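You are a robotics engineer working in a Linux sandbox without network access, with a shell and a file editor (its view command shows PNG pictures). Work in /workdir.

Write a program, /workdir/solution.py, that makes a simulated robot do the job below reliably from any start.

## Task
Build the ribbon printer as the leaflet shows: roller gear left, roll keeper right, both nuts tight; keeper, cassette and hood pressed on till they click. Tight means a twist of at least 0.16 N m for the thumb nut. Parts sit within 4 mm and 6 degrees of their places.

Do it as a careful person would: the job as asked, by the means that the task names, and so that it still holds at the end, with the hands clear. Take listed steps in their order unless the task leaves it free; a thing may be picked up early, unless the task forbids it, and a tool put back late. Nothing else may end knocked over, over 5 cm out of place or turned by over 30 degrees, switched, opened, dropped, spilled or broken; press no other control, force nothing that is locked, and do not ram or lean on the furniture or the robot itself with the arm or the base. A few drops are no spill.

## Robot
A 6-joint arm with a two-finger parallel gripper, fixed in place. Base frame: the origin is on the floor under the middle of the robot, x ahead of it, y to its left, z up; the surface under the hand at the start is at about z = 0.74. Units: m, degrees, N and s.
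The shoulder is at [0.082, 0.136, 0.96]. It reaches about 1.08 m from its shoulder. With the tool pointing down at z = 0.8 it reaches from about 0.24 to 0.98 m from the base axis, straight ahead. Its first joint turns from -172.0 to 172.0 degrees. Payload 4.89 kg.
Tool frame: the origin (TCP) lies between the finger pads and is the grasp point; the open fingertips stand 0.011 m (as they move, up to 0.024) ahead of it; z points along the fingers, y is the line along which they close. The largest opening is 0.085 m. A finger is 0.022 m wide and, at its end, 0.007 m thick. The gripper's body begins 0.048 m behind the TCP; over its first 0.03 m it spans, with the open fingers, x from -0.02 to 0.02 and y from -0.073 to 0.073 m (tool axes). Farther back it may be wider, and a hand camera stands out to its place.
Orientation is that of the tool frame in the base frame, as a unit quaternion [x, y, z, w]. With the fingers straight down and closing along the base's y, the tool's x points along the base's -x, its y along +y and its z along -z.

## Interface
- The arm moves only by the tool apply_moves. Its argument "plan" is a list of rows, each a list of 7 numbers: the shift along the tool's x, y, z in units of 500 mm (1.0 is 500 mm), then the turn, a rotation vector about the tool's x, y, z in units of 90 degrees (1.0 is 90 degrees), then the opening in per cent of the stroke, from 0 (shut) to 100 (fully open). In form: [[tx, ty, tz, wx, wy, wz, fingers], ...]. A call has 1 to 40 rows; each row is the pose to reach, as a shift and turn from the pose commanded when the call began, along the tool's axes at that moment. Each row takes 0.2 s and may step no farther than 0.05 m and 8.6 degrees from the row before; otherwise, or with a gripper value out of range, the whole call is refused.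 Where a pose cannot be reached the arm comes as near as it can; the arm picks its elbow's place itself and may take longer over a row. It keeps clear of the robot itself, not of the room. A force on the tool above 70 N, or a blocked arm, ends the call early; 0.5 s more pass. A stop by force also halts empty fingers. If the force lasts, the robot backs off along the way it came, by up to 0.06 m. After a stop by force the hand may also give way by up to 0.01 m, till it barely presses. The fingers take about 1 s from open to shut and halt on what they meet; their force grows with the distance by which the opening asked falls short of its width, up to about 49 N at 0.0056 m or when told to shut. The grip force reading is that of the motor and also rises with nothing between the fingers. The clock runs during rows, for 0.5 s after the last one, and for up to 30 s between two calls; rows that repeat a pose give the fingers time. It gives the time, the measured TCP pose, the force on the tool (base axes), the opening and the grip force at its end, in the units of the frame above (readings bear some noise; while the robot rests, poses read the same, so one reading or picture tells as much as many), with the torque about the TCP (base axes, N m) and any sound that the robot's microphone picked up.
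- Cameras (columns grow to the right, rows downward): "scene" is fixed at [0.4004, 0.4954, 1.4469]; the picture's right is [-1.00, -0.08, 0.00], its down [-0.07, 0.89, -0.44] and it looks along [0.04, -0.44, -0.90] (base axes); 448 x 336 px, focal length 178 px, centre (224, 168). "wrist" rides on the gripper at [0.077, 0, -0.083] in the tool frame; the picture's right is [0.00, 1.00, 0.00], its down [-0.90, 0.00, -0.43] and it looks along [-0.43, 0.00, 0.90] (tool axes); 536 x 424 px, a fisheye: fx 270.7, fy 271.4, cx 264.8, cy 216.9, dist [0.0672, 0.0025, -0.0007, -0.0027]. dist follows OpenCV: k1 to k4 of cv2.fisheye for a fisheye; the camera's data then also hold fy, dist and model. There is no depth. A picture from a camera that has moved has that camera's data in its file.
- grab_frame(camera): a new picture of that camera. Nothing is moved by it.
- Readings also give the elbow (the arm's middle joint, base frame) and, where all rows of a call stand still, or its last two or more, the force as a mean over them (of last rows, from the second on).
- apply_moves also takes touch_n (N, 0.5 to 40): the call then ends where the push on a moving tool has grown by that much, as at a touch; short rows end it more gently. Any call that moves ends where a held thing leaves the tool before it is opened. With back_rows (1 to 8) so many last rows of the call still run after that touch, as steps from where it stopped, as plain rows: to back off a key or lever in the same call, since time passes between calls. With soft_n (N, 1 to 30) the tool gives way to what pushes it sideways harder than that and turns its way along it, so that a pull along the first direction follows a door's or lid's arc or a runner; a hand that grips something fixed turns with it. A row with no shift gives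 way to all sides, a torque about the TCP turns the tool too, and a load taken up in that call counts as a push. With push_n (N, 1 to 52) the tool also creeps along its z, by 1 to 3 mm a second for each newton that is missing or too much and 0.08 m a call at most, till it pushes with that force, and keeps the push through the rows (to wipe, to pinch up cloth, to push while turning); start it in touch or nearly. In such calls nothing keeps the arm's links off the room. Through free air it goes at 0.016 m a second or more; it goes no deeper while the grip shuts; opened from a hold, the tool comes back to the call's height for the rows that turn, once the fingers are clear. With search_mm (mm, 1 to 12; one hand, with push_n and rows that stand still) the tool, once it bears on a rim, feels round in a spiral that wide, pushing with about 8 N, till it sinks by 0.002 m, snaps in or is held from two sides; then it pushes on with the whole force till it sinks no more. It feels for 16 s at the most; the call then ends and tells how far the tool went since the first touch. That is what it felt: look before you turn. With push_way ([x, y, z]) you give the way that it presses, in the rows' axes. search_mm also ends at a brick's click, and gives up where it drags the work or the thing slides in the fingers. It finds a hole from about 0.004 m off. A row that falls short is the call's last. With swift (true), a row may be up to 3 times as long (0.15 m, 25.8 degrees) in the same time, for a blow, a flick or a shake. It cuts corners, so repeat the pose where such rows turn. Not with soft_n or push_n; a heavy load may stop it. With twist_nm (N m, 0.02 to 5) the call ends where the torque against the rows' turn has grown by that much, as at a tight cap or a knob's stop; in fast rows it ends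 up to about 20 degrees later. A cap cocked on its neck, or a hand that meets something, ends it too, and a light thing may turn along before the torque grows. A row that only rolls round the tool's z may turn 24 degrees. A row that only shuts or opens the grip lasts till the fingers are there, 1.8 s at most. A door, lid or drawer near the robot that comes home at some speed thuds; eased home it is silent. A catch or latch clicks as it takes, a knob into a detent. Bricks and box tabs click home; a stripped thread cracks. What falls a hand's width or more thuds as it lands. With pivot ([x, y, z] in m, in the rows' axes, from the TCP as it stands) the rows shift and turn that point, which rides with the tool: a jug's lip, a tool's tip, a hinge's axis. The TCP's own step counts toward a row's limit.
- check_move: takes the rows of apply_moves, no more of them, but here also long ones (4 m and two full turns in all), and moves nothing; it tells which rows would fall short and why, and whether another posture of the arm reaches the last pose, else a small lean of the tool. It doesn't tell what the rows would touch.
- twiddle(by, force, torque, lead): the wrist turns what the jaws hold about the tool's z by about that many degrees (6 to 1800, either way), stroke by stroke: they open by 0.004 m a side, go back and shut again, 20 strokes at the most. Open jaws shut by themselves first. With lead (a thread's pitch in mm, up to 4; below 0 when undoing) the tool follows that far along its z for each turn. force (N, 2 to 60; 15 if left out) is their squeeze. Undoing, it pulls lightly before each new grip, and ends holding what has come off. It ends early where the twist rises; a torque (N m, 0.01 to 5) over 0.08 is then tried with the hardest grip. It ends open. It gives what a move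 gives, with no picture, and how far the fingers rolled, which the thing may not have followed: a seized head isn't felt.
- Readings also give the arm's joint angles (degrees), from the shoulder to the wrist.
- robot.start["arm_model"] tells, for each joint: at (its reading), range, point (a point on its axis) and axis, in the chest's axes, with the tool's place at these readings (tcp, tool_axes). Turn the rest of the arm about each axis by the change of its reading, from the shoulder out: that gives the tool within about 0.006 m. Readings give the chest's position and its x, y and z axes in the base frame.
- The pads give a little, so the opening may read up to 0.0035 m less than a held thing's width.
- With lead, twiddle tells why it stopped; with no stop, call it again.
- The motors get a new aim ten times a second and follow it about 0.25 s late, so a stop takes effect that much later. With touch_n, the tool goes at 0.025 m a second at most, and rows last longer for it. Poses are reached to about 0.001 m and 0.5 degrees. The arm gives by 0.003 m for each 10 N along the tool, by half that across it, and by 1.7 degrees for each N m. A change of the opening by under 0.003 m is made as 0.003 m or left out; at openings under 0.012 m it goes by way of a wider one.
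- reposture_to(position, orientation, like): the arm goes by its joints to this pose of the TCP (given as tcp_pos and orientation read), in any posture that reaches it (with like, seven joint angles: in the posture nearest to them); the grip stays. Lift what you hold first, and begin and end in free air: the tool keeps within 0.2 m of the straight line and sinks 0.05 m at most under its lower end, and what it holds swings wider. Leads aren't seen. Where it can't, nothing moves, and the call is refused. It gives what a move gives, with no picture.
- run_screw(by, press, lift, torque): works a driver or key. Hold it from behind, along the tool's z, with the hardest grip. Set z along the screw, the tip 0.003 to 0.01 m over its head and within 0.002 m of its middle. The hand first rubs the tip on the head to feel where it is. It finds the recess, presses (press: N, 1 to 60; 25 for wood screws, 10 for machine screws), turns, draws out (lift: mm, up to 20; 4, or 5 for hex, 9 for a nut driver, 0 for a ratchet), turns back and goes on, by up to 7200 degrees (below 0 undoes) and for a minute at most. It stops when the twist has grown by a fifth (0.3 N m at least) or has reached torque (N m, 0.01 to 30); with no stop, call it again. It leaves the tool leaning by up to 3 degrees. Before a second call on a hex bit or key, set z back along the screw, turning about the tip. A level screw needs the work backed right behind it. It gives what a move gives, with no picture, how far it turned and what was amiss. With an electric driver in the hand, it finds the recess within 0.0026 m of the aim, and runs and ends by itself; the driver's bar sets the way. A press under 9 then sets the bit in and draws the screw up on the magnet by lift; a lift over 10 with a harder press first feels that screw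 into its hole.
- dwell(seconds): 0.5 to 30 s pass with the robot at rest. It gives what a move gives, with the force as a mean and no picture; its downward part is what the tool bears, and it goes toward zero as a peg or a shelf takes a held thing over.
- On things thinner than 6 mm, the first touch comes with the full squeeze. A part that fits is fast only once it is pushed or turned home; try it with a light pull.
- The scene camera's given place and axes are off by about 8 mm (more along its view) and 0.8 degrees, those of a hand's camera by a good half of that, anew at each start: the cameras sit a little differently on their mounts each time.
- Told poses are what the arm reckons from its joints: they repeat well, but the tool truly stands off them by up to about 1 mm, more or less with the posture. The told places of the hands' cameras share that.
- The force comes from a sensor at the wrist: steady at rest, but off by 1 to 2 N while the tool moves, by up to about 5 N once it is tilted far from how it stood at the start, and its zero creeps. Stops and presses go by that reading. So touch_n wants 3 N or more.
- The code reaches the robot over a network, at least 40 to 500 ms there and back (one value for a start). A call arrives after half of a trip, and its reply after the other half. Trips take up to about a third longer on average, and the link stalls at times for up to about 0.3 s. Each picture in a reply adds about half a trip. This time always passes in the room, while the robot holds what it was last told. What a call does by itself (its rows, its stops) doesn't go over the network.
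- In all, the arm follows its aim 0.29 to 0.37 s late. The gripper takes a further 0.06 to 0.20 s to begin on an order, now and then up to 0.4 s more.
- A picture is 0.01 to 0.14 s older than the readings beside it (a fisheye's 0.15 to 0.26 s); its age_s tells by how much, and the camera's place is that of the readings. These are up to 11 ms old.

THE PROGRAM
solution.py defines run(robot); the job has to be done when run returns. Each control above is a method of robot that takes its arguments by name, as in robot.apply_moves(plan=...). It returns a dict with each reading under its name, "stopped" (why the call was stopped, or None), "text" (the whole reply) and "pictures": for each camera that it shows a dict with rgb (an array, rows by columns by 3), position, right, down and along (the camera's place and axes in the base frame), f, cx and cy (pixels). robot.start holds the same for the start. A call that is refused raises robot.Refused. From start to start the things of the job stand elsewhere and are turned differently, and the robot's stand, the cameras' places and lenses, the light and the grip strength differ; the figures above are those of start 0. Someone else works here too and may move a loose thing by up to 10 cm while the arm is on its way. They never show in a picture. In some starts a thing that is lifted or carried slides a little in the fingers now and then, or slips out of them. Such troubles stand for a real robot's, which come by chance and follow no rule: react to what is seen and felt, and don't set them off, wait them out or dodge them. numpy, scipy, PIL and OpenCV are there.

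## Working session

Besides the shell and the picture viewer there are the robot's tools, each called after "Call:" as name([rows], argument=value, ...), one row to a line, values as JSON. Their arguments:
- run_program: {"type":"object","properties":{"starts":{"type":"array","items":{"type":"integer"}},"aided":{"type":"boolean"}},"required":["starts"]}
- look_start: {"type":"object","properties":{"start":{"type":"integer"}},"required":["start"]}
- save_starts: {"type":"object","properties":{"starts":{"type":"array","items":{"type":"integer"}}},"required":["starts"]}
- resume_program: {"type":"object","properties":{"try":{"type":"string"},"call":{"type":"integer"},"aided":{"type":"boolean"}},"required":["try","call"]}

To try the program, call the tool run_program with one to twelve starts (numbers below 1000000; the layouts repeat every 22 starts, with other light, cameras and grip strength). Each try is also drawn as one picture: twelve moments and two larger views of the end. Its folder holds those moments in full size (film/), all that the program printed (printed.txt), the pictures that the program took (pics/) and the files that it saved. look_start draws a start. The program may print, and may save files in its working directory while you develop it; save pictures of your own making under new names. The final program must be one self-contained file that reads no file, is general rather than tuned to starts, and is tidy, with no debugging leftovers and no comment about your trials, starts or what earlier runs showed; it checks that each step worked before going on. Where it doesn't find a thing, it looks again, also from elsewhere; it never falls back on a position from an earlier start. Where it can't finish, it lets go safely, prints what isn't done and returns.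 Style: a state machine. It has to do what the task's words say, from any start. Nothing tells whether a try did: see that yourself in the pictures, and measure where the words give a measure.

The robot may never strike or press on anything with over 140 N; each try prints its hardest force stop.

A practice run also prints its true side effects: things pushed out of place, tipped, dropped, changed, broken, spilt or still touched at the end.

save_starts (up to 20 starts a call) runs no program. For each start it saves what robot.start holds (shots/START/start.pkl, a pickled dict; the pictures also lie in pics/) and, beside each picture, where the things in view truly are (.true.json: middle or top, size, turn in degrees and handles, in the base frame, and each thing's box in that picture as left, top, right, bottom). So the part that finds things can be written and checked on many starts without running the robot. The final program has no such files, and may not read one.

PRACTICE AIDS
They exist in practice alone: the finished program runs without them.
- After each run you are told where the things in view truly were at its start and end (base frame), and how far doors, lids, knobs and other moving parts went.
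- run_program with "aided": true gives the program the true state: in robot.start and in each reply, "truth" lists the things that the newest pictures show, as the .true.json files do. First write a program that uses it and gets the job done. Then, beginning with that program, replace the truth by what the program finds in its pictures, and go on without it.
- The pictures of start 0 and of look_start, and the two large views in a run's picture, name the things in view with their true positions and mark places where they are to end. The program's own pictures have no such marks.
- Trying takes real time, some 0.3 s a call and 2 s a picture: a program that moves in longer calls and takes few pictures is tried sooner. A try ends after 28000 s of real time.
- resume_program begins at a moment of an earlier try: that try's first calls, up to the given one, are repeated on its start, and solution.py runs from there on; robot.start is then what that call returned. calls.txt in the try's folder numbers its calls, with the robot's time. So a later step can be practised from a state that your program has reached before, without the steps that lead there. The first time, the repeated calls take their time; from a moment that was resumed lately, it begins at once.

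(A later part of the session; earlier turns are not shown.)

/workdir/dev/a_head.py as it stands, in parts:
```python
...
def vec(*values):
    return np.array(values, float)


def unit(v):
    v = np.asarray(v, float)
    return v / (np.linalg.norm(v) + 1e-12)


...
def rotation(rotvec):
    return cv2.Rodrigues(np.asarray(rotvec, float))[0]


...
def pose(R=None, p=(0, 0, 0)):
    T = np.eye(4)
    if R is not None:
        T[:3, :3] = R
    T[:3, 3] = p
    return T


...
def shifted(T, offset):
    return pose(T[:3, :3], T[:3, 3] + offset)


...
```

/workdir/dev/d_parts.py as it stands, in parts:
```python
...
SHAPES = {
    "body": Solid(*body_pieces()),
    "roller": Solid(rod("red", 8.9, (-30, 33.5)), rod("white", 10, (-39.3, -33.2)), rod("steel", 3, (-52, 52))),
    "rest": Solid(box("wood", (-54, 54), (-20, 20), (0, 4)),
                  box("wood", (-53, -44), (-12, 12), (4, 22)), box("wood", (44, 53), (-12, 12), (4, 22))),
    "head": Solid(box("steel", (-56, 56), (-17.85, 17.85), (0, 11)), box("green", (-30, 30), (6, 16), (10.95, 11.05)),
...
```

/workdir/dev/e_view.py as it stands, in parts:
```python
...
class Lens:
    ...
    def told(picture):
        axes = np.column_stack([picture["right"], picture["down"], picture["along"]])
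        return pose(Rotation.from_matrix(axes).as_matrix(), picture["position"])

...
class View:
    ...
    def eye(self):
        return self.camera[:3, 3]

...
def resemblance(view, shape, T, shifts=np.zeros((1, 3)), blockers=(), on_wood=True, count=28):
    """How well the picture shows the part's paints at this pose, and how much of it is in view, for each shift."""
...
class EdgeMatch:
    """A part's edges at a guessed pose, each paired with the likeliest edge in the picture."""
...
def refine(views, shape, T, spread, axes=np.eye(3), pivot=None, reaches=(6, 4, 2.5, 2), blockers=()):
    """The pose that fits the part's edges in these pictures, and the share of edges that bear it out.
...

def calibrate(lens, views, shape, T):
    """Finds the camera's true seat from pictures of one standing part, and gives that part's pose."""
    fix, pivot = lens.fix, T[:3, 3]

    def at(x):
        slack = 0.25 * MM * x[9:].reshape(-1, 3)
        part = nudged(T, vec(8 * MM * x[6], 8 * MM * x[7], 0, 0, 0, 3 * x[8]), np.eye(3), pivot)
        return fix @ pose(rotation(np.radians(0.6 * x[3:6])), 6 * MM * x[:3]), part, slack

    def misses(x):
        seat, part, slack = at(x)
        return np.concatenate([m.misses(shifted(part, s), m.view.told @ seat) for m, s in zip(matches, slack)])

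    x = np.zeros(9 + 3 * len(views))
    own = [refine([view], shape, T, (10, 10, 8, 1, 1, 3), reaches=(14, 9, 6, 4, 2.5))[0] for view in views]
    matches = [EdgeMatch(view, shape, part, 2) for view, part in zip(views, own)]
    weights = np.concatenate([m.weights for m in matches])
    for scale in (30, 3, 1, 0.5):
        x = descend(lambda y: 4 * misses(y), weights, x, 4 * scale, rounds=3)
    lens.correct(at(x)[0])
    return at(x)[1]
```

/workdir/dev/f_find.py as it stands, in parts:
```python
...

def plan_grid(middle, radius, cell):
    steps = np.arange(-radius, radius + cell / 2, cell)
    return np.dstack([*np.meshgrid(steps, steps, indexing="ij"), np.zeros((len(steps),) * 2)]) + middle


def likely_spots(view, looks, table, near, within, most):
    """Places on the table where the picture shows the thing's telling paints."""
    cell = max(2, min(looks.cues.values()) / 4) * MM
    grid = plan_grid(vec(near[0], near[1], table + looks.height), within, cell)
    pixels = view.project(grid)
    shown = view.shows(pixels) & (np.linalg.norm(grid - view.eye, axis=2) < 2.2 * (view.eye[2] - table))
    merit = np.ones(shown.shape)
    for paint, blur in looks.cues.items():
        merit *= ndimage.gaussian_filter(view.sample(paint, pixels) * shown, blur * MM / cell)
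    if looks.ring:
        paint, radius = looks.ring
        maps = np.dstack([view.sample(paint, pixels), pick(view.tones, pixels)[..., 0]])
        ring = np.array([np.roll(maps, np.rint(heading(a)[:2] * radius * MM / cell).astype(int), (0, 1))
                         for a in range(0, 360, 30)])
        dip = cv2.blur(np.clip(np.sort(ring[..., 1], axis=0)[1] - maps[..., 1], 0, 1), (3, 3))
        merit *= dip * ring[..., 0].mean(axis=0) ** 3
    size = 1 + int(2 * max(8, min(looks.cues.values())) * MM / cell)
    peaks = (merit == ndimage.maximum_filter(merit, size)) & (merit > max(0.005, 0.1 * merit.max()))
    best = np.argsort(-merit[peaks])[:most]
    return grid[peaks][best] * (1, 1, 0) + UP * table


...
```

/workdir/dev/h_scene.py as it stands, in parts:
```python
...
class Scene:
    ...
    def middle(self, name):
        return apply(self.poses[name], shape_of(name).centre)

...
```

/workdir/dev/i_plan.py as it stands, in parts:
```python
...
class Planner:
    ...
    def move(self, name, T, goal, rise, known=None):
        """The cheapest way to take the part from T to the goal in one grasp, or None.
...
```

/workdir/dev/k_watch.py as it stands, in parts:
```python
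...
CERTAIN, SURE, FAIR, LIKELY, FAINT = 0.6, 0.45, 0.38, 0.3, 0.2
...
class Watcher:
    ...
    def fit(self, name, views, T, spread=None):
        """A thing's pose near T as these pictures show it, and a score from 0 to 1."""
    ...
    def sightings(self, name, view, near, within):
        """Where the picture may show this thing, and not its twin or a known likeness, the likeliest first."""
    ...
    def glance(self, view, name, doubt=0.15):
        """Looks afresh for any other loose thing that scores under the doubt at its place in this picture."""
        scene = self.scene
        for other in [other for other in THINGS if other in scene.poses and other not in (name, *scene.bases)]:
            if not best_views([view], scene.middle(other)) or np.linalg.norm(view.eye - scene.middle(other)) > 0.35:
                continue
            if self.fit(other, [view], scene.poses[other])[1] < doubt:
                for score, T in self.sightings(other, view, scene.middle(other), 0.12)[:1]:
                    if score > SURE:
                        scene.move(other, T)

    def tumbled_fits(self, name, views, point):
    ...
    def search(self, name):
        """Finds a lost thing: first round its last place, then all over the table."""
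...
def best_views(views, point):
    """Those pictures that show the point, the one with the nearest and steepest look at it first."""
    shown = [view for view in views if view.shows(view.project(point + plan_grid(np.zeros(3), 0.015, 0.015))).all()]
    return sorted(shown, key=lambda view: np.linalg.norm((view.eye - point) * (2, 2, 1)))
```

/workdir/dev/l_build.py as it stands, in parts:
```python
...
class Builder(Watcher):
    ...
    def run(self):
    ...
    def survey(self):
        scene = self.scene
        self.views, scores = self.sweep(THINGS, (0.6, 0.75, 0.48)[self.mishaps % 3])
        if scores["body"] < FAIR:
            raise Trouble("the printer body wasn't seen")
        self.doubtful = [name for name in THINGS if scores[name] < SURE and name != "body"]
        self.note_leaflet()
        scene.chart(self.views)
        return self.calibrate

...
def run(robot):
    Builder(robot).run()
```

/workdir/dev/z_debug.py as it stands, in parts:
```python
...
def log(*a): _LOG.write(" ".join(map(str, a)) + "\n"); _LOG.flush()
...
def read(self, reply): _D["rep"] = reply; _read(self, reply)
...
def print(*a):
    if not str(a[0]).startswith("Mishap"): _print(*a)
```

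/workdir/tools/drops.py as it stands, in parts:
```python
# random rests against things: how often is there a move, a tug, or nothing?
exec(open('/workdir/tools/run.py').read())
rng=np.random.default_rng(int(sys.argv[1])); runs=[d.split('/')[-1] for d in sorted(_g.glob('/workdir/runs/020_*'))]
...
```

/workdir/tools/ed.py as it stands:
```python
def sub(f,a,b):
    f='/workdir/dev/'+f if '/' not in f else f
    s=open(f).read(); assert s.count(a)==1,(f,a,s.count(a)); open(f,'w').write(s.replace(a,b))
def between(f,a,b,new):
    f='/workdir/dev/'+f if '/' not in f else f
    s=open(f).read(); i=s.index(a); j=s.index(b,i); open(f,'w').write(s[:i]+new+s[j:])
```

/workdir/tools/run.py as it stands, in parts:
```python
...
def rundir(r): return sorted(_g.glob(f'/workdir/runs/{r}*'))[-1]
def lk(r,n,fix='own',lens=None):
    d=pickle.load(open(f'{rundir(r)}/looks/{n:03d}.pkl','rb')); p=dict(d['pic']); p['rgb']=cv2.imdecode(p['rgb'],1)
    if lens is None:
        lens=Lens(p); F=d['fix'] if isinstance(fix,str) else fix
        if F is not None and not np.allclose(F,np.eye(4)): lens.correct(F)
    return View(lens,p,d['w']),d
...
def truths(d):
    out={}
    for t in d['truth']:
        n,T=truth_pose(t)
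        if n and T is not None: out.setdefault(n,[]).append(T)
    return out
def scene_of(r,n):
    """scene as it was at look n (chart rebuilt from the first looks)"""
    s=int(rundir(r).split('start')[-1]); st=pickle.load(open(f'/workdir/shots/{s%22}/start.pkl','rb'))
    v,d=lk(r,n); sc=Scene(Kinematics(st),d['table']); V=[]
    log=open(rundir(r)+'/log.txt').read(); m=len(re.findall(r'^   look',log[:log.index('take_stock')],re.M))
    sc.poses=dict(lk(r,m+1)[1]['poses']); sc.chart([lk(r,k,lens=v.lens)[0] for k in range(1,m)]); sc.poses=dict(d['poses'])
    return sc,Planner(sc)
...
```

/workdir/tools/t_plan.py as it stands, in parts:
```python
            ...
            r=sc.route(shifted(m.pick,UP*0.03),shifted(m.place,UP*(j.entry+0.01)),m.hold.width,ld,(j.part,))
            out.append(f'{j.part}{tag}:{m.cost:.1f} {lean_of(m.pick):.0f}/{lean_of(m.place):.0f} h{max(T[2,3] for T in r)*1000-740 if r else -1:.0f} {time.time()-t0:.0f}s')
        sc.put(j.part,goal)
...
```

```bash
cd /workdir; python - <<'E'
exec(open('/workdir/tools/ed.py').read())
sub('dev/e_view.py','''def calibrate(lens, views, shape, T):
''','''def as_seen(view, shape, T):
    """A standing part's pose as this one picture shows it, while the camera's own place is still in doubt."""
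    shifts = plan_grid(np.zeros(3), 0.048, 0.004).reshape(-1, 3)
    guesses = T, shifted(T, shifts[resemblance(view, shape, T, shifts)[0].argmax()])
    fits = [refine([view], shape, guess, (10, 10, 8, 1, 1, 3), reaches=(14, 9, 6, 4, 2.5)) for guess in guesses]
    return max(fits, key=lambda fit: fit[1])[0]


def calibrate(lens, views, shape, T):
''')
sub('dev/e_view.py','''    own = [refine([view], shape, T, (10, 10, 8, 1, 1, 3), reaches=(14, 9, 6, 4, 2.5))[0] for view in views]
    matches = [EdgeMatch(view, shape, part, 2) for view, part in zip(views, own)]
''','''    matches = [EdgeMatch(view, shape, as_seen(view, shape, T), 2) for view in views]
''')
sub('dev/f_find.py','''def plan_grid(middle, radius, cell):
    steps = np.arange(-radius, radius + cell / 2, cell)
    return np.dstack([*np.meshgrid(steps, steps, indexing="ij"), np.zeros((len(steps),) * 2)]) + middle


''','')
E
cat dev/a_head.py
```

```text
import collections
import functools
import itertools
import math

import cv2
import numpy as np
from scipy import ndimage
from scipy.spatial.transform import Rotation

MM = 1e-3
UP = np.array([0.0, 0.0, 1.0])


# ---------------------------------------------------------------- geometry

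def vec(*values):
    return np.array(values, float)


def unit(v):
    v = np.asarray(v, float)
    return v / (np.linalg.norm(v) + 1e-12)


def heading(degrees):
    return vec(math.cos(math.radians(degrees)), math.sin(math.radians(degrees)), 0)


def bearing(v):
    return math.degrees(math.atan2(v[1], v[0]))


def wrap(degrees, period=360.0):
    return (degrees + period / 2) % period - period / 2


def angle_between(a, b):
    return math.degrees(math.acos(np.clip(unit(a) @ unit(b), -1, 1)))


def rotation(rotvec):
    return cv2.Rodrigues(np.asarray(rotvec, float))[0]


def turn(axis, degrees):
    return rotation(unit(axis) * math.radians(degrees))


def rotvec_of(R):
    return Rotation.from_matrix(R).as_rotvec()


def pose(R=None, p=(0, 0, 0)):
    T = np.eye(4)
    if R is not None:
        T[:3, :3] = R
    T[:3, 3] = p
    return T


def inverse(T):
    return pose(T[:3, :3].T, -T[:3, :3].T @ T[:3, 3])


def apply(T, points):
    return np.asarray(points, float) @ T[:3, :3].T + T[:3, 3]


def shifted(T, offset):
    return pose(T[:3, :3], T[:3, 3] + offset)


def flat_pose(p, yaw):
    return pose(turn(UP, yaw), p)


def tool_axes(along, closing):
    """Tool orientation from the way the fingers point and the line on which they close."""
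    z = unit(along)
    y = unit(closing - z * (z @ closing))
    return np.column_stack([np.cross(y, z), y, z])


def tool_down(camera_side):
    """Fingers straight down, with the hand camera standing out toward this bearing."""
    return tool_axes(-UP, heading(camera_side - 90))
```

```bash
cd /workdir; python - <<'E'
exec(open('/workdir/tools/ed.py').read())
sub('dev/a_head.py','''def tool_axes(along, closing):''','''def plan_grid(middle, radius, cell):
    steps = np.arange(-radius, radius + cell / 2, cell)
    return np.dstack([*np.meshgrid(steps, steps, indexing="ij"), np.zeros((len(steps),) * 2)]) + middle


def tool_axes(along, closing):''')
E
cat > /tmp/cal.py <<'E'
exec(open('/workdir/tools/run.py').read())
rng=np.random.default_rng(int(sys.argv[1]))
import glob
for r in sorted(glob.glob('/workdir/runs/026*'))[int(sys.argv[1])::2]:
    r=r.split('/')[-1]; log=open(rundir(r)+'/log.txt').read()
    part=log[log.index('calibrate'):]; part=part[:re.search(r'fit body',part).start()]
    ns=[int(x) for x in re.findall(r'look (\d+)',part)]
    for trial in range(3):
        v,d=lk(r,ns[0]); T=d['poses']['body']; lens=v.lens
        E=pose(rotation(np.radians(rng.normal(0,0.7,3))),unit(rng.normal(size=3))*0.016) if trial else np.eye(4)
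        V=[lk(r,n,lens=lens)[0] for n in range(1,ns[-1]+1)]
        for w in V: w.told=w.told@E
        sv=V[:ns[0]-1]
        # survey pose under the extra error
        best=max(((s,X) for w in sv for s,X in sightings(w,'body',0.74,T[:3,3],0.08,[])),key=lambda f:f[0],default=(0,T))
        views=best_views(sv,best[1][:3,3])[:2]+V[ns[0]-1:]
        t0=time.time(); B=calibrate(lens,views,SHAPES['body'],best[1])
        F,sup=refine(views,SHAPES['body'],B,(5,5,.7,0,0,4))
        TT=truths(d)['body'][0]
        print(r,trial,f'survey {best[0]:.2f} sup {sup:.2f}',np.round((B-TT)[:2,3]*1000,1),np.round((E@lens.fix)[:3,3]*1000,1),f'{time.time()-t0:.0f}s',flush=True)
E
(python /tmp/cal.py 0 > /tmp/c0.txt 2>&1 &  python /tmp/cal.py 1 > /tmp/c1.txt 2>&1; wait); cat /tmp/c0.txt /tmp/c1.txt
```

```text
026_start308 0 survey 0.65 sup 0.93 [-0.6 -2.2] [ 0.9  1.2 -6. ] 3s
026_start308 1 survey 0.38 sup 0.93 [-0.6 -2.2] [ 0.9  1.2 -6. ] 4s
026_start308 2 survey 0.45 sup 0.92 [-0.6 -2.2] [ 0.8  1.2 -6. ] 3s
026_start312 0 survey 0.66 sup 0.90 [0.5 0.7] [-3.9  3.2 -6.3] 3s
026_start312 1 survey 0.64 sup 0.90 [0.5 0.7] [-3.9  3.1 -6.3] 2s
026_start312 2 survey 0.43 sup 0.90 [0.5 0.7] [-3.8  3.2 -6.3] 3s
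026_start316 0 survey 0.67 sup 0.92 [ 0.6 -1.8] [-0.8 -0.2 -6.5] 4s
026_start316 1 survey 0.45 sup 0.91 [ 0.6 -1.8] [-0.9 -0.2 -6.5] 3s
026_start316 2 survey 0.59 sup 0.91 [ 0.6 -1.8] [-0.8 -0.2 -6.5] 3s
026_start320 0 survey 0.37 sup 0.38 [0.4 3.8] [-5.6 -1.2  7.6] 3s
026_start320 1 survey 0.43 sup 0.26 [ 0.7 -0.7] [-1.7  2.4  8.7] 3s
026_start320 2 survey 0.43 sup 0.92 [0.9 0.3] [-4.5 -1.4  8.9] 3s
026_start322 0 survey 0.79 sup 0.90 [-2.  -0.8] [1.1 1.4 2.5] 3s
026_start322 1 survey 0.78 sup 0.90 [-2.  -0.8] [1.  1.4 2.6] 2s
026_start322 2 survey 0.75 sup 0.89 [-2.  -0.9] [1.1 1.3 2.5] 3s
026_start325 0 survey 0.29 sup 0.26 [ 1.8 -5.3] [ 5.3  5.8 -6.5] 2s
026_start325 1 survey 0.71 sup 0.87 [1.5 0.1] [-3.6  3.2 -6.6] 3s
026_start325 2 survey 0.62 sup 0.89 [1.4 0.1] [-3.7  3.3 -6.6] 3s
026_start311 0 survey 0.32 sup 0.39 [-2.4  0.8] [ 2.2  2.3 -0. ] 3s
026_start311 1 survey 0.34 sup 0.87 [0.4 0.5] [2.6 2.8 0.2] 4s
026_start311 2 survey 0.31 sup 0.87 [0.4 0.5] [2.7 2.7 0.2] 3s
026_start313 0 survey 0.24 sup 0.83 [0.9 0.1] [-2.  -0.9  6.1] 3s
026_start313 1 survey 0.43 sup 0.83 [0.9 0.1] [-2.  -0.9  6.1] 3s
026_start313 2 survey 0.72 sup 0.83 [0.9 0.1] [-2.  -0.9  6.1] 3s
026_start317 0 survey 0.76 sup 0.89 [-1.3  1.6] [-2.8 -0.4  4.2] 3s
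026_start317 1 survey 0.32 sup 0.21 [-4.2  1.4] [0.3 4.4 6.7] 3s
026_start317 2 survey 0.26 sup 0.23 [-3.2  1.6] [1.4 7.4 6.5] 4s
026_start321 0 survey 0.70 sup 0.90 [-1.7  0.5] [-4.4 -2.6 -1.2] 4s
026_start321 1 survey 0.67 sup 0.90 [-1.7  0.5] [-4.3 -2.6 -1.2] 3s
026_start321 2 survey 0.47 sup 0.89 [-1.7  0.5] [-4.3 -2.6 -1.2] 2s
026_start324 0 survey 0.67 sup 0.90 [-1.5 -1. ] [ 0.1  8.  -2.2] 2s
026_start324 1 survey 0.68 sup 0.88 [-1.5 -1. ] [ 0.   8.  -2.2] 3s
026_start324 2 survey 0.64 sup 0.90 [-1.5 -1.1] [ 0.1  7.9 -2.2] 3s
026_start326 0 survey 0.75 sup 0.91 [-1.2 -0.1] [12.  -4.7  1.7] 3s
026_start326 1 survey 0.65 sup 0.91 [-1.2 -0.1] [12.  -4.6  1.7] 2s
026_start326 2 survey 0.60 sup 0.91 [-1.2 -0.1] [12.  -4.6  1.7] 4s
```

```bash
cd /workdir; sed -i "s/sightings(w,'body',0.74,T\[:3,3\],0.08,\[\])/sightings(w,'body',0.74,w.eye,0.55,[])/" /tmp/cal.py; sed -i 's/range(3)/range(4)/' /tmp/cal.py; (python /tmp/cal.py 0 > /tmp/c0.txt 2>&1 &  python /tmp/cal.py 1 > /tmp/c1.txt 2>&1; wait); cat /tmp/c0.txt /tmp/c1.txt | cut -c1-60
```

```text
026_start308 0 survey 0.66 sup 0.93 [-0.6 -2.2] [ 0.9  1.2 -
026_start308 1 survey 0.40 sup 0.93 [-0.6 -2.2] [ 0.9  1.2 -
026_start308 2 survey 0.44 sup 0.92 [-0.6 -2.2] [ 0.8  1.2 -
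026_start308 3 survey 0.75 sup 0.92 [-0.6 -2.2] [ 0.8  1.1 -
026_start312 0 survey 0.67 sup 0.90 [0.5 0.7] [-3.9  3.2 -6.
026_start312 1 survey 0.58 sup 0.90 [0.5 0.7] [-3.9  3.2 -6.
026_start312 2 survey 0.42 sup 0.89 [0.5 0.7] [-3.9  3.2 -6.
026_start312 3 survey 0.56 sup 0.89 [0.5 0.7] [-3.8  3.2 -6.
026_start316 0 survey 0.74 sup 0.92 [ 0.6 -1.8] [-0.8 -0.2 -
026_start316 1 survey 0.42 sup 0.91 [ 0.6 -1.8] [-0.8 -0.1 -
026_start316 2 survey 0.43 sup 0.91 [ 0.6 -1.8] [-0.9 -0.1 -
026_start316 3 survey 0.45 sup 0.91 [ 0.6 -1.8] [-0.9 -0.1 -
026_start320 0 survey 0.68 sup 0.92 [0.9 0.3] [-4.5 -1.5  8.
026_start320 1 survey 0.55 sup 0.92 [0.9 0.3] [-4.5 -1.5  8.
026_start320 2 survey 0.50 sup 0.92 [1.  0.3] [-4.5 -1.4  8.
026_start320 3 survey 0.69 sup 0.92 [0.9 0.3] [-4.5 -1.5  8.
026_start322 0 survey 0.79 sup 0.90 [-2.  -0.8] [1.1 1.4 2.5
026_start322 1 survey 0.54 sup 0.89 [-2.  -0.8] [1.1 1.4 2.6
026_start322 2 survey 0.56 sup 0.89 [-2.  -0.8] [1.  1.3 2.5
026_start322 3 survey 0.70 sup 0.90 [-2.  -0.9] [1.1 1.3 2.6
026_start325 0 survey 0.64 sup 0.90 [1.5 0.1] [-3.6  3.2 -6.
026_start325 1 survey 0.50 sup 0.89 [1.4 0.1] [-3.7  3.2 -6.
026_start325 2 survey 0.41 sup 0.88 [1.5 0.1] [-3.6  3.2 -6.
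026_start325 3 survey 0.43 sup 0.89 [1.5 0.1] [-3.6  3.2 -6.
026_start311 0 survey 0.81 sup 0.87 [0.4 0.5] [2.7 2.8 0.2] 
026_start311 1 survey 0.82 sup 0.87 [0.4 0.5] [2.6 2.8 0.2] 
026_start311 2 survey 0.43 sup 0.87 [0.4 0.5] [2.7 2.8 0.2] 
026_start311 3 survey 0.81 sup 0.87 [0.4 0.5] [2.8 2.7 0.1] 
026_start313 0 survey 0.70 sup 0.83 [0.8 0.1] [-2.  -0.9  6.
026_start313 1 survey 0.72 sup 0.83 [0.9 0.1] [-2.  -0.9  6.
026_start313 2 survey 0.69 sup 0.83 [0.9 0.1] [-2.  -1.   6.
026_start313 3 survey 0.63 sup 0.83 [0.8 0.1] [-2.  -0.9  6.
026_start317 0 survey 0.76 sup 0.88 [-1.3  1.6] [-2.8 -0.4  
026_start317 1 survey 0.74 sup 0.88 [-1.3  1.5] [-2.6 -0.7  
026_start317 2 survey 0.58 sup 0.88 [-1.2  1.5] [-2.6 -0.7  
026_start317 3 survey 0.54 sup 0.87 [-1.2  1.5] [-2.7 -0.7  
026_start321 0 survey 0.70 sup 0.90 [-1.7  0.5] [-4.3 -2.6 -
026_start321 1 survey 0.68 sup 0.90 [-1.7  0.5] [-4.3 -2.6 -
026_start321 2 survey 0.67 sup 0.89 [-1.7  0.5] [-4.4 -2.6 -
026_start321 3 survey 0.66 sup 0.89 [-1.7  0.5] [-4.3 -2.5 -
026_start324 0 survey 0.70 sup 0.90 [-1.5 -1. ] [ 0.1  8.  -
026_start324 1 survey 0.68 sup 0.89 [-1.5 -1. ] [ 0.1  7.9 -
026_start324 2 survey 0.74 sup 0.89 [-1.5 -1. ] [ 0.1  7.9 -
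026_start324 3 survey 0.49 sup 0.90 [-1.5 -1. ] [ 0.1  8.  -
026_start326 0 survey 0.79 sup 0.91 [-1.2 -0.1] [12.  -4.6  
026_start326 1 survey 0.55 sup 0.91 [-1.2 -0.1] [12.  -4.6  
026_start326 2 survey 0.61 sup 0.91 [-1.2 -0.1] [12.  -4.7  
026_start326 3 survey 0.73 sup 0.91 [-1.2 -0.1] [12.  -4.7  
```

```bash
cd /workdir; python - <<'E'
exec(open('/workdir/tools/ed.py').read())
sub('dev/l_build.py','''        if scores["body"] < FAIR:
''','''        if scores["body"] < LIKELY:
''')
sub('dev/f_find.py','''    grid = plan_grid(vec(near[0], near[1], table + looks.height), within, cell)
''','''    grid = plan_grid(vec(near[0], near[1], table + looks.height), max(within, 12 * cell), cell)
''')
sub('dev/k_watch.py','''            if self.fit(other, [view], scene.poses[other])[1] < doubt:
                for score, T in self.sightings(other, view, scene.middle(other), 0.12)[:1]:
                    if score > SURE:
                        scene.move(other, T)
''','''            score = self.fit(other, [view], scene.poses[other])[1]
            if score < doubt:
                for rival, T in self.sightings(other, view, scene.middle(other), 0.12)[:1]:
                    if rival > max(SURE, score + 0.2):
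                        scene.move(other, T)
''')
E
for f in runs/026*/log.txt; do awk '/^finish/{p=1} p&&/fit/{printf "%s%s=%s ", $2, ($2=="nut"?$3:""), ($2=="nut"?$4:$3)} END{print ""}' $f; done; cat dev/g_arm.py dev/j_jobs.py
```

```text
body=0.73 head=0.69 nut1=0.84 nut2=0.18 cassette=0.81 hood=0.69 
body=0.49 head=0.67 nut1=0.74 nut2=0.76 cassette=0.80 hood=0.78 
body=0.54 head=0.75 nut1=0.79 nut2=0.56 cassette=0.85 hood=0.53 
body=0.36 head=0.67 nut1=0.59 nut2=0.67 cassette=0.84 hood=0.61 
body=0.61 head=0.70 nut1=0.73 nut2=0.75 cassette=0.81 hood=0.77 
body=0.66 head=0.61 nut1=0.76 nut2=0.21 cassette=0.83 hood=0.65 
body=0.57 head=0.69 nut1=0.65 nut2=0.60 cassette=0.85 hood=0.66 
body=0.58 head=0.59 nut1=0.76 nut2=0.78 cassette=0.78 hood=0.65 
body=0.53 head=0.58 nut1=0.80 nut2=0.64 cassette=0.82 hood=0.68 
body=0.61 head=0.54 nut1=0.60 nut2=0.73 cassette=0.82 hood=0.67 
body=0.65 head=0.76 nut1=0.82 nut2=0.22 cassette=0.87 hood=0.65 



# ---------------------------------------------------------------- moving

FULL_OPENING = 0.085


class Trouble(Exception):
    """A step did not go as planned; it counts for as many mishaps as it weighs."""

    def __init__(self, message, weight=1):
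        super().__init__(message)
        self.weight = weight


class Arm:
    """The robot's controls, in the frame in which the hand camera's places are told."""

    def __init__(self, robot):
        self.robot = robot
        self.model = Kinematics(robot.start)
        self.lens = Lens(robot.start["pictures"]["wrist"])
        self.offset = np.zeros(3)
        self.heard = []
        self._read(robot.start)
        self.asked = min(self.opening, FULL_OPENING)

    def _read(self, reply):
        self.tool = pose(Rotation.from_quat(reply["orientation"]).as_matrix(), reply["tcp_pos"] + self.offset)
        self.joints = np.array(reply["joint angles"])[self.model.used]
        self.opening = reply["gripper_width"]
        self.force = np.array(reply["ft_force"])
        self.stopped = reply.get("stopped")
        if reply.get("heard"):
            self.heard.append(str(reply["heard"]))

    def call(self, control, **arguments):
        try:
            reply = getattr(self.robot, control)(**arguments)
        except self.robot.Refused as refusal:
            raise Trouble(f"{control} was refused: {refusal}") from refusal
        self._read(reply)
        return reply

    def follow(self, poses, **options):
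        """Runs through these tool poses; tells whether it came to the end of them."""
        grip = float(np.clip(100 * self.asked / FULL_OPENING, 0, 100))
        for first in range(0, len(poses), 40):
            steps = [inverse(self.tool) @ T for T in poses[first:first + 40]]
            rows = [[*(D[:3, 3] / 0.5).tolist(), *(np.degrees(rotvec_of(D[:3, :3])) / 90).tolist(), grip] for D in steps]
            self.call("apply_moves", plan=rows, **options)
            if self.stopped:
                return False
        return True

    def line(self, goal, step=0.02, hold=0, **options):
        return self.follow(straight(self.tool, goal, step) + [goal] * hold, **options)

    def shift(self, offset, step=0.02, hold=0, **options):
        return self.line(shifted(self.tool, offset), step, hold, **options)

    def grip(self, opening):
        self.asked = float(np.clip(opening, 0, FULL_OPENING))
        self.follow([self.tool])

    def dwell(self):
        self.follow([self.tool] * 3)

    @property
    def downward(self):
        return (self.tool[:3, :3].T @ -UP).tolist()

    @property
    def clicked(self):
        return any("snap" in sound or "click" in sound for sound in self.heard)

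    def push_home(self, force):
        """Presses straight down with this force for a moment, and eases off."""
        self.follow([self.tool] * 10, push_n=force, push_way=self.downward)
        self.follow([self.tool] * 5, push_n=2, push_way=self.downward)

    def screw(self, degrees, **options):
        """Turns a nut between the fingers along its thread; gives how far they rolled."""
        return self.call("twiddle", by=degrees, lead=math.copysign(1, degrees), **options).get("fingers rolled", 0)

    def look(self):
        view = View(self.lens, self.robot.grab_frame(camera="wrist")["pictures"]["wrist"], self.opening)
        self.offset = self.offset + view.tool[:3, 3] - self.tool[:3, 3]
        self.tool = view.tool
        return view


def straight(start, goal, step, angle=6.0):
    """Poses along the straight way from one pose to another, without the first."""
    way, twist = goal[:3, 3] - start[:3, 3], rotvec_of(start[:3, :3].T @ goal[:3, :3])
    n = max(1, math.ceil(np.linalg.norm(way) / step), math.ceil(math.degrees(np.linalg.norm(twist)) / angle))
    return [pose(start[:3, :3] @ rotation(twist * k / n), start[:3, 3] + way * k / n) for k in range(1, n + 1)]


def swing(model, start, goal, step, angle=7.0):
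    """Poses along the way on which all joints turn evenly, without the first; None if an end is out of reach."""
    a, b = model.joints(start), model.joints(goal)
    if a is None or b is None:
        return None
    errors = [T[:3, 3] - model.links(q)[0][:3, 3] for T, q in ((start, a), (goal, b))]

    def at(share):
        return shifted(model.links(a + (b - a) * share)[0], errors[0] + (errors[1] - errors[0]) * share)

    coarse = [at(share) for share in np.linspace(0, 1, 9)]
    rows = max(max(np.linalg.norm((B - A)[:3, 3]) / step, apart(A, B)[1] / angle) for A, B in zip(coarse, coarse[1:]))
    n = max(1, math.ceil(8 * rows))
    return [at(k / n) for k in range(1, n)] + [goal]


def apart(A, B):
    """The distance and the angle between two poses."""
    return np.linalg.norm((B - A)[:3, 3]), math.degrees(np.linalg.norm(rotvec_of(A[:3, :3].T @ B[:3, :3])))


def backed(tool, distance):
    return shifted(tool, -distance * tool[:3, 2])


def lean_of(tool):
    return angle_between(tool[:3, 2], -UP)


# ---------------------------------------------------------------- the steps of the leaflet

ALONG_X = turn(vec(0, 1, 0), 90)


class Job:
    """A part, what it goes on and its seat there; all sizes are in millimetres.

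    Entry is the height above the seat at which the part first meets anything, and up to the slack it counts as in.
    A push fit has the opening and the height on the part at which fingertips can press it home."""

    def __init__(self, part, base, seat, entry, slack, axes=None, push_fit=None, guide=None):
        self.part, self.base, self.guide = part, base, guide or base
        self.seat, self.entry, self.slack = pose(axes, np.array(seat) * MM), entry * MM, slack * MM
        self.push_fit = push_fit and np.array(push_fit) * MM


JOBS = [
    Job("spindle", "block", (0, 0, 4), 24, 2.5),
    Job("roller", "body", (0, -68.85, 31.2), 17, 2.5, ALONG_X),
    Job("head", "body", (0, -80.2, 45), 23, 2),
    Job("nut 1", "body", (-STUD[0], STUD[1], 56), 12, 7),
    Job("nut 2", "body", (STUD[0], STUD[1], 56), 12, 7),
    Job("cassette", "body", (0, -25.8, 8), 7, 4.2, push_fit=(8, 32)),
    Job("roll", "spindle", (0, 0, 27), 77, 3.5),
    Job("keeper", "spindle", (0, 0, 77), 27, 5, push_fit=(28, 3), guide="roll"),
    Job("reel", "body", (-52, 48.2, 43.9), 19, 3, ALONG_X),
    Job("hood", "body", (0, 50.6, 45), 28, 13, push_fit=(22, 35)),
]
```

```bash
cd /workdir; cat dev/h_scene.py dev/i_plan.py
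```

```text
# ---------------------------------------------------------------- the table and what stands on it

def squared(T):
    """The same round part, turned about its axis so that its y axis is level."""
    level = np.cross(UP, T[:3, 2])
    return pose(tool_axes(T[:3, 2], level), T[:3, 3]) if np.linalg.norm(level) > 0.2 else T


def nearest_alike(name, goal, T):
    """Of the poses that put the part at the goal, the one that is nearest to its pose T."""
    if is_round(name):
        axis = np.cross(T[:3, 2], goal[:3, 2])
        return pose(turn(axis, angle_between(T[:3, 2], goal[:3, 2])) @ T[:3, :3], goal[:3, 3])
    turns = (0, 180) if kind_of(name) in HALF_TURN_ALIKE else (0,)
    return min((goal @ pose(turn(UP, t)) for t in turns), key=lambda G: apart(G, T)[1])


@functools.lru_cache(maxsize=None)
def hand_points(opening_mm):
    """Points on the hand, and how much room each of them wants."""
    pieces = hand_shape(opening_mm).pieces
    tip = fingertip(opening_mm * MM)
    fingers = Solid(*[p for p in pieces if p[2][2] > tip / MM - 50]).skin(6 * MM)
    points = np.vstack([fingers, Solid(*[p for p in pieces if p[2][2] <= tip / MM - 50]).skin(13 * MM)])
    return points, np.interp(tip - points[:, 2], (0.03, 0.05, 0.09), (0, 2 * MM, 6 * MM))


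@functools.lru_cache(maxsize=None)
def skin_of(kind):
    return SHAPES[kind].skin(8 * MM)


class Scene:
    """Where things are, and how much room they leave."""

    CELL, SPAN, CLUTTER_HEIGHT, BACKDROP = 0.005, 1.25, 0.032, 0.06

    def __init__(self, model, table):
        self.model, self.table = model, table
        self.poses, self.bases = {}, {}
        self.grid = plan_grid(model.base * (1, 1, 0), self.SPAN, self.CELL)
        self.bare = np.zeros(self.grid.shape[:2], bool)
        self.seen, self.clear = self.bare.copy(), self.bare.copy()
        self.to_clutter = np.ones(self.grid.shape[:2])

    def middle(self, name):
        return apply(self.poses[name], shape_of(name).centre)

    def put(self, name, T):
        """Notes a thing's pose; what is fitted to it moves along."""
        for rider in [rider for rider, base in self.bases.items() if base == name]:
            self.put(rider, T @ inverse(self.poses[name]) @ self.poses[rider])
        self.poses[name] = T

    def move(self, name, T):
        """Notes a thing's pose; what it is fitted to slides along, unless the thing has come off."""
        if name in self.bases:
            change = nearest_alike(name, T, self.poses[name]) @ inverse(self.poses[name])
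            before, after = self.middle(name), apply(change, self.middle(name))
            if change[2, 2] > 0.99 and abs(after[2] - before[2]) < 0.008:
                slide = flat_pose((*after[:2], before[2]), bearing(change[:3, 0])) @ pose(p=-before)
                self.move(self.bases[name], slide @ self.poses[self.bases[name]])
                return
            del self.bases[name]
        self.put(name, T)

    def remove(self, name):
        self.poses.pop(name, None)
        self.bases.pop(name, None)

    def blockers(self, *skip):
        return [(shape_of(name), T) for name, T in self.poses.items() if name not in skip + ("leaflet",)]

    def chart(self, views):
        """Notes where these pictures show bare table, where something unknown lies, and where nothing unknown does."""
        for view in views:
            ground = self.grid + UP * self.table
            pixels = view.project(ground)
            shown = view.shows(pixels) & (np.linalg.norm(ground - view.eye, axis=2) < 2.3 * (view.eye[2] - self.table))
            shown[shown] = unhidden(view, ground[shown], self.blockers())
            self.bare |= shown & (view.sample("wood", pixels) > 0.3)
            self.seen |= shown
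        unknown = ndimage.binary_opening(self.seen & ~self.bare, np.ones((3, 3)))
        self.to_clutter = ndimage.distance_transform_edt(~unknown) * self.CELL
        on_table = ndimage.binary_fill_holes(ndimage.binary_closing(self.bare, np.ones((3, 3)), iterations=8))
        self.clear = on_table & (self.to_clutter > self.CELL)

    def cells(self, points):
        index = np.rint((points[:, :2] - self.grid[0, 0, :2]) / self.CELL).astype(int)
        return tuple(np.clip(index, 0, len(self.grid) - 1).T)

    def novelty(self, view, name):
        """For every fourth pixel: how much more it looks like the named thing than like what is known to be there."""
        pixels = np.dstack(np.mgrid[2:PICTURE_SIZE[0]:4, 2:PICTURE_SIZE[1]:4][::-1])
        rays = view.lens.rays(pixels.reshape(-1, 2)) @ view.camera[:3, :3].T
        nearest = (view.eye[2] - self.table) / np.maximum(-rays[:, 2], 0.01)
        ground = self.cells(view.eye + rays * nearest[:, None])
        expected = np.where(self.clear[ground], "wood", "clutter")
        for shape, T in self.blockers(name):
            into = inverse(T)
            length, piece, _ = shape.cast(apply(into, view.eye), rays @ into[:3, :3].T)
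            expected[length < nearest] = shape.paints[piece[length < nearest]]
            nearest = np.minimum(nearest, length)
        expected = expected.reshape(pixels.shape[:2])
        known = np.float32(expected == "clutter")
        for paint in set(expected.ravel()) & set(PAINTS):
            known = np.maximum(known, ndimage.maximum_filter(expected == paint, 3) * view.sample(paint, pixels))
        own = np.max([view.sample(paint, pixels) for paint in set(shape_of(name).paints) - {"none", "hole"}], axis=0)
        return np.float32(np.clip(own - known, 0, 1) * view.shows(pixels))

    def blobs(self, views, name, near, within, most=3):
        """Points in space, round this one, at which the pictures agree on something new in the thing's paints."""
        cell = max(3 * MM, within / 60)
        layers = self.table + np.arange(0.005, 0.1, cell)
        grid = plan_grid(vec(near[0], near[1], 0), within, cell).reshape(-1, 1, 3) + np.outer(layers, UP)
        total, count = np.zeros(grid.shape[:2]), np.zeros(grid.shape[:2])
        for view in views:
            size = view.lens.focal[0] / 4 * shape_of(name).radius / (view.eye[2] - self.table)
            pixels = view.project(grid)
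            shown = view.shows(pixels)
            total += shown * np.log(0.01 + pick(cv2.GaussianBlur(self.novelty(view, name), (0, 0), size / 3), pixels / 4 - 0.5))
            count += shown
        merit = np.exp((total + 0.3 * math.log(0.01)) / (count + 0.3))
        found = []
        while len(found) < most and merit.max() > 0.03:
            found.append(grid.reshape(-1, 3)[merit.argmax()])
            merit[np.linalg.norm((grid - found[-1]) * (1, 1, 0.4), axis=2) < shape_of(name).radius + 0.015] = 0
        return found

    def gaps(self, points, skip=(), cap=0.1):
        """The distance of each point from the nearest known thing, up to the cap."""
        gaps = np.full(len(points), cap)
        for name, T in self.poses.items():
            if name in skip:
                continue
            shape, local = shape_of(name), apply(inverse(T), points)
            if name == "leaflet":
                beside = np.minimum(np.abs(local[:, 0]) - shape.high[0] - 5 * MM, local[:, 2] + self.BACKDROP)
                gaps = np.minimum(gaps, np.max([local[:, 2], local[:, 1] - shape.high[1], beside], axis=0) - 3 * MM)
                continue
            near = (np.abs(local - shape.centre) < shape.high - shape.centre + cap).all(axis=1)
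            if near.any():
                gaps[near] = np.minimum(gaps[near], shape.distance(local[near]))
        return gaps

    def room(self, tool, opening, skip=(), load=None):
        """The room to spare round the arm, the hand and its load at this tool pose (below 0: too little)."""
        joints = self.model.joints(tool)
        if joints is None:
            return -1.0
        points, wanted = hand_points(2 * round(opening / MM / 2))
        points = apply(tool, points)
        height = points[:, 2] - self.table
        over_clutter = np.maximum(self.to_clutter[self.cells(points)], height - self.CLUTTER_HEIGHT)
        ground = np.where(wanted > 0, np.minimum(height, over_clutter), 1.0)
        spare = [(np.minimum(self.gaps(points, skip, 0.03), ground) - wanted).min(), 4 * height.min()]
        elbow, first, second = self.model.links(joints)[1][2:5]
        third = backed(tool, self.model.hand)[:3, 3]
        arm = np.array([first, second, third, (first + second) / 2, (second + third) / 2, third + 0.05 * tool[:3, 2],
                        *[first + (elbow - first) * k / 6 for k in range(1, 4)]])
        bulk = np.r_[[0.07] * 3, [0.052] * 6]
        spare.append((np.minimum(self.gaps(arm, skip), arm[:, 2] - self.table - 0.01) - bulk).min())
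        if load is not None:
            points = apply(tool, load)
            spare += [self.gaps(points, skip, 0.03).min(), points[:, 2].min() - self.table]
        return min(spare)

    def open_spots(self, size, near, skip=()):
        """Bare places within easy reach with this much room all round, the nearest first."""
        roomy = (ndimage.distance_transform_edt(self.clear) * self.CELL > size)[::4, ::4]
        spots = self.grid[::4, ::4][roomy] + UP * self.table
        radius = np.linalg.norm((spots - self.model.base)[:, :2], axis=1)
        spots = spots[(radius > 0.42) & (radius < 0.82)]
        spots = spots[self.gaps(spots + UP * 0.01, skip, 0.2) > size]
        chosen = []
        for spot in spots[np.argsort(np.linalg.norm((spots - near)[:, :2], axis=1))]:
            if all(np.linalg.norm(spot - other) > 0.07 for other in chosen):
                chosen.append(spot)
        return chosen

    def route(self, start, goal, opening, load=None, skip=()):
        """Tool poses that lead up, across and down to the goal; a load is carried as low as there is room for."""
        ends = min(self.room(T, opening, skip, load) for T in (start, goal))
        step, lowest = (0.04, 0.14 * (apart(start, goal)[0] > 0.06)) if load is None else (0.03, 0)
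        for height in np.arange(lowest, 0.4, 0.02) + self.table:
            ups = [self._raised(T, height) for T in (start, goal)]
            across = None if ups[0] is None or ups[1] is None else swing(self.model, *ups, step)
            if across is None:
                continue
            wanted = 0.016 if apart(*ups)[0] > 0.03 else min(0.012, ends - 1 * MM)
            rise = straight(start, ups[0], step / 2) if apart(start, ups[0])[0] > 1 * MM else []
            sink = straight(ups[1], goal, step / 2) if apart(goal, ups[1])[0] > 1 * MM else []
            between = [T for A, B in zip([ups[0]] + across, across) for T in straight(A, B, 0.02)]
            if all(self.room(T, opening, skip, load) > wanted for T in between) \
                    and all(self.room(T, opening, skip, load) > min(ends, 0.004) - 1 * MM for T in rise + sink):
                return rise + across + sink
        return None

    def _raised(self, tool, height):
        """The pose lifted to this height, and drawn in if that would be out of reach."""
        lift = max(0.0, height - tool[2, 3])
        inward = unit((self.model.base - tool[:3, 3]) * (1, 1, 0))
        for share in (0, 0.15, 0.4, 0.8):
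            raised = shifted(tool, lift * (UP + share * inward))
            if lift == 0 or self.model.margin(raised) > 0:
                return raised
        return None


# ---------------------------------------------------------------- choosing grasps

class Hold:
    """A way to take a part. The fingers close across its z axis; all sizes are in millimetres.

    The pads bear at the given height on that axis and reach past it by the depth. Their corners keep within the
    limits: over a floor, under a top and not too far past the axis, so that the part can lie on those sides.
    Slants are angles between the tool and the axis, sides are the turns round it at which the width holds.
    A hold is used to fit the part, to fetch it askew from afar, to turn it over, or to tug it into the open."""

    def __init__(self, use, width, height, depth, limits=(), slants=(0, 12, 24, 36), sides=range(0, 360, 15)):
        self.use, self.width, self.height, self.depth, self.sides = use, width * MM, height, depth, sides
        self.floor, self.top, self.past = (*limits, *(-math.inf, math.inf, math.inf)[len(limits):])
        self.openings = [FULL_OPENING] if use == "fetch" else [self.width + play for play in (0.024, 0.014, 0.008)]
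        self.slants = sorted({sign * slant for slant in slants for sign in (-1, 1)}, key=abs)

    def tool(self, slant, side):
        """The tool's pose in the part's frame."""
        R = turn(UP, side) @ turn(vec(0, 1, 0), slant) @ tool_down(180)
        cos, sin = -R[2, 2], math.hypot(R[0, 2], R[1, 2])
        height = self.height - self.depth * cos
        height = max(height, self.floor + 11 * sin) if cos >= 0 else min(height, self.top - 11 * sin)
        tip = UP * height + unit(R[:, 2] * (1, 1, 0)) * min(self.depth * sin, self.past - 11 * abs(cos))
        return pose(R, tip * MM - R[:, 2] * fingertip(self.width))


ASKEW = [side + turned for side in (0, 180) for turned in (-42, -28, -14, 0, 14, 28, 42)]
TURNING = (15, 35, 45, 55, 72, 90, 108, 125, 135, 145, 162, 180)
HOLDS = {
    "roller": [Hold("fit", 17.8, 0, 7, slants=(90, 78, 102, 66, 114))],
    "head": [Hold("fit", 35.7, 6.5, 9, (1.5,), (0, 12, 24, 36, 46), (0, 180)),
             Hold("fetch", 40, 6.5, 9, (1.5,), (38, 46), ASKEW),
             Hold("turn", 35.7, 5.5, 9, (1.5, 9.5), TURNING, (0, 180))],
    "nut": [Hold("fit", 23, 10, 9, (3,)), Hold("turn", 23, 9.5, 9, (2, 13.5, 10), TURNING)],
    "cassette": [Hold("fit", 31.5, 23, 9, (12,), sides=(0, 180)), Hold("fit", 55, 23, 9, (12,), sides=(90, 270)),
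                 Hold("fetch", 40, 21, 7, (5,), (38, 46), ASKEW),
                 Hold("turn", 31.5, 16, 9, (2, 30), TURNING, (0, 180)),
                 Hold("turn", 55, 16, 9, (2, 30, 14), TURNING, (90, 270))],
    "spindle": [Hold("fit", 24, 56, 8, slants=(0, 20, 35, 45, 52, 58, 65, 75, 90, 107))],
    "roll": [Hold("fit", 54, 37, 11), Hold("turn", 54, 25, 10, (2, 48), TURNING)],
    "keeper": [Hold("fit", 22, 9.5, 9, (4.3,)), Hold("turn", 58, 1.5, 9, (1, 12.5), (72, 90, 108, 120, 128, 140, 160, 180))],
    "reel": [Hold("fit", 54, 52, 10, slants=(45, 52, 60, 68, 90))],
    "hood": [Hold("fit", 14, 43, 9, (36.5,), sides=(0, 180)), Hold("fit", 44, 43, 9, (36.5,), sides=(90, 270))],
}
# The ways in which a part can be put down, the best first. The keeper topples from its rim on to its right side.
RESTS = {
    "roller": [stance("roller", 90)],
    "head": [stance("head", tilt, about=(0, 1, 0)) for tilt in (0, 90, -90, 180)],
    "nut": [stance("nut", tilt) for tilt in (0, 90, 180)],
    "cassette": [stance("cassette"), stance("cassette", 90), stance("cassette", 90, about=(0, 1, 0)), stance("cassette", 180)],
    "spindle": [stance("spindle", 107)],
    "roll": [stance("roll", tilt) for tilt in (0, 90)],
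    "keeper": [stance("keeper", tilt) for tilt in (0, 60, 76, 180)],
    "reel": [stance("reel", 90)],
    "hood": [stance("hood")],
}
APPROACH, MOST_LEAN = 0.05, 70
Move = collections.namedtuple("Move", "cost hold pick opening place goal")


def pinches(name, T, table):
    """Wherever a part shows two opposite faces to fingers from above: how awkward it is, the tool's pose, the width."""
    middle, found = apply(T, shape_of(name).centre), []
    skin = apply(T, shape_of(name).skin(1.5 * MM)) - middle
    level = min((squared(T) if is_round(name) else T)[:3, :3].T, key=lambda axis: abs(axis[2]))
    standing = is_round(name) and abs(T[2, 2]) > 0.98
    for yaw, lean in itertools.product(range(0, 360, 30 if standing else 90), (0, 14, -14, 28, -28, 42, -42)):
        R = tool_down(bearing(level) + yaw) @ turn(vec(0, 1, 0), lean)
        x, y, z = (skin @ R).T
        for beside in np.linspace(x.min() - 7 * MM, x.max() + 7 * MM, 25):
            on_pad = [np.abs(x - beside) < half for half in (12 * MM, 8 * MM)]
            for tip in z[on_pad[0]].min(initial=1) + np.array([4.5, 7, 10, 13, 17, 22, 31]) * MM:
                whole, core = y[on_pad[0] & (z < tip + 1 * MM)], y[on_pad[1] & (z < tip - 2 * MM)]
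                low, width = whole.min(), np.ptp(whole)
                borne = min((core < low + 0.8 * MM).sum(), (core > low + width - 0.8 * MM).sum())
                tool = pose(R, middle + R @ (beside, low + width / 2, tip - fingertip(width)))
                if borne > 3 and 2 * MM < width < 0.075 and apply(tool, (0, 0, fingertip(width)))[2] > table + 1.5 * MM:
                    found.append((abs(beside) / 0.015 + abs(lean) / 12 + 20 / math.sqrt(borne), tool, width))
    return sorted(found, key=lambda f: f[0])


class Planner:
    """Picks a grasp that leaves room both where a part is taken and where it is put."""

    def __init__(self, scene):
        self.scene, self.model = scene, scene.model

    def price(self, name, tool, opening, ways):
        """What a tool pose costs, given the ways on which the hand comes and goes; None if it won't do."""
        poses = [tool] + [shifted(tool, way) for way in ways]
        if lean_of(tool) > MOST_LEAN or abs(tool[2, 1]) > 0.55 or min(self.model.margin(T) for T in poses) < 5:
            return None
        room = 1.0
        for T in poses:
            room = min(room, self.scene.room(T, opening, (name,)))
            if room < 1 * MM:
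                return None
        roll = abs(self.model.joints(tool)[5])
        return lean_of(tool) / 12 + max(0.0, 3 - room / (2 * MM)) + roll / 150 + max(0.0, roll - 140) / 10

    def picks(self, name, T, hold, slant):
        found = {}
        for side in hold.sides:
            tool = T @ hold.tool(slant, side)
            askew = abs(wrap(side, 180)) / 7 * (hold.use == "fetch")
            for extra, opening in enumerate(hold.openings):
                cost = self.price(name, tool, opening, [-APPROACH * tool[:3, 2], 0.03 * UP])
                if cost is not None:
                    found[side] = cost + extra + askew + 6 * abs(tool[2, 1]), tool, opening
                    break
        return found

    def places(self, name, goal, rise, hold, slant, level):
        found = {}
        for side in hold.sides:
            tool = goal @ hold.tool(slant, side)
            if level and abs(tool[2, 1]) > 0.1:
                continue
            cost = self.price(name, tool, hold.width + 0.008, [-0.03 * tool[:3, 2], rise * UP])
            if cost is not None:
                found[side] = cost + 6 * abs(tool[2, 1]), tool
        return found

    def move(self, name, T, goal, rise, known=None):
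        """The cheapest way to take the part from T to the goal in one grasp, or None.

        On the way to a stopover, the picks that are known already are given, and any hold will do."""
        stopover = known is not None
        uses = ["fit"] if not stopover else ["fit", "fetch" if min(T[2, 2], goal[2, 2]) > 0.99 else "turn"]
        best, known = None, known if stopover else {}
        if is_round(name):
            T, goal = squared(T), squared(goal)
        for number, hold in enumerate(HOLDS[kind_of(name)]):
            for slant in hold.slants if hold.use in uses else ():
                least = min(lean_of(goal @ hold.tool(slant, side)) for side in hold.sides)
                if least > MOST_LEAN or (best is not None and least / 12 + number + 0.5 > best.cost):
                    continue
                if (number, slant) not in known:
                    known[number, slant] = self.picks(name, T, hold, slant)
                picks = known[number, slant]
                places = self.places(name, goal, rise, hold, slant, stopover) if picks else {}
                for (a, pick), (b, place) in itertools.product(picks.items(), places.items()):
                    if is_round(name) or a == b or (kind_of(name) in HALF_TURN_ALIKE and abs(a - b) == 180):
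                        cost = pick[0] + place[0] + number
                        if best is None or cost < best.cost:
                            best = Move(cost, hold, pick[1], pick[2], place[1], goal)
        return best

    def resting_places(self, name, near, most):
        """Poses on the bare table at which the part could wait: a list for each way to lie and each spot."""
        spots = self.scene.open_spots(shape_of(name).radius + 0.02, near, (name,))[:most]
        for rests in RESTS[kind_of(name)]:
            yaws = [0] if is_round(name) and abs(rests[2, 2]) > 0.99 else range(0, 360, 30)
            for spot in spots:
                yield [flat_pose(spot, yaw) @ rests for yaw in yaws]

    def stopover(self, name, T, goal, rise, further, spots):
        """A move to a bare spot from which the part can get to the goal with so many further stopovers, or None."""
        known = {}
        for poses in self.resting_places(name, T[:3, 3], spots):
            moves = [self.move(name, T, there, 0.03, known) for there in poses]
            for first in sorted(filter(None, moves), key=lambda move: move.cost)[:2 if further else None]:
                if self.stopover(name, first.goal, goal, rise, further - 1, 1) if further \
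                        else self.move(name, first.goal, goal, rise):
                    return first
        return None

    def next_move(self, name, T, goal, rise):
        """The first move of the shortest series that takes the part to the goal, or None."""
        move = self.move(name, T, goal, rise)
        for further, spots in enumerate((8, 3, 2)):
            move = move or self.stopover(name, T, goal, rise, further, spots)
        return move

    def tug(self, name, T):
        """A move that draws a hemmed-in part to a bare spot as it lies, at the height of its place; or None."""
        scene, skin = self.scene, apply(T, shape_of(name).skin(4 * MM))
        spots = scene.open_spots(shape_of(name).radius + 0.02, scene.middle(name), (name,))[:8]
        lifts = (0.002, 0.03, 0.05, 0.08)[int(skin[:, 2].min() > scene.table + 3 * MM):]
        ways = [(spot - scene.middle(name)) * (1, 1, 0) + lift * UP for spot in spots for lift in lifts]
        clear = []
        for way in sorted(ways, key=lambda way: np.linalg.norm(way) + 2 * way[2]):
            up = pose(p=way * UP)
            path = straight(np.eye(4), up, 0.006) + straight(up, pose(p=way), 0.006)
            gaps = np.array([scene.gaps(apply(step, skin), (name,), 5 * MM).min() for step in [np.eye(4)] + path])
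            if (gaps > np.maximum.accumulate(gaps) - 1.5 * MM).all():
                clear.append((way, path))
        for cost, tool, width in pinches(name, T, scene.table) if clear else ():
            for opening in (width + 0.014, width + 0.007):
                if opening > FULL_OPENING or self.price(None, tool, opening, [-APPROACH * tool[:3, 2]]) is None:
                    continue
                for way, path in clear:
                    if self.price(name, tool, width, [step[:3, 3] for step in path[::2]]) is not None:
                        return Move(cost, Hold("tug", width / MM, 0, 0), tool, opening, shifted(tool, way), shifted(T, way))
        return None

    def way_down(self, name, tool, grasp, opening):
        """A tool pose at which the held part, as it sits in the fingers, lies on or just over bare table; or None."""
        spins = [pose(turn(UP, spin)) for spin in (range(0, 360, 15) if is_round(name) else [0])]
        for lift in (0, 0.006, 0.015):
            for poses in self.resting_places(name, tool[:3, 3], 4):
                options = [shifted(there, lift * UP) @ spin @ inverse(grasp) for there in poses for spin in spins]
                for option in sorted(options, key=lambda T: 2 * lean_of(T) + apart(T, tool)[1] + 200 * abs(T[2, 1])):
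                    if self.price(name, option, opening, [-0.03 * option[:3, 2], 0.03 * UP]) is not None:
                        return option
        return None

    def viewpoints(self, point, opening, load=None, height=0.115):
        """Tool poses from which the camera sees this point well, past any load, the handiest first."""
        out = (point - self.model.base) * (1, 1, 0)
        found = []
        for side in (180, 135, 225, 90, 270, 45, 315):
            for rise, drawn in itertools.product((0, 0.04, 0.1), (0, 0.04, 0.08, 0.14, 0.2)):
                tool = pose(tool_down(bearing(out) + side), point - unit(out) * drawn + UP * (height + rise))
                tool = tool if load is None else shifted(tool, -0.06 * tool[:3, 0])
                if self.model.margin(tool) > 5 and self.scene.room(tool, opening, load=load) > 0.012:
                    found.append((drawn * (1 if side == 180 else 3) + rise / 2, side, tool))
                    break
        return [(side, tool) for _, side, tool in sorted(found, key=lambda f: f[0])]
```

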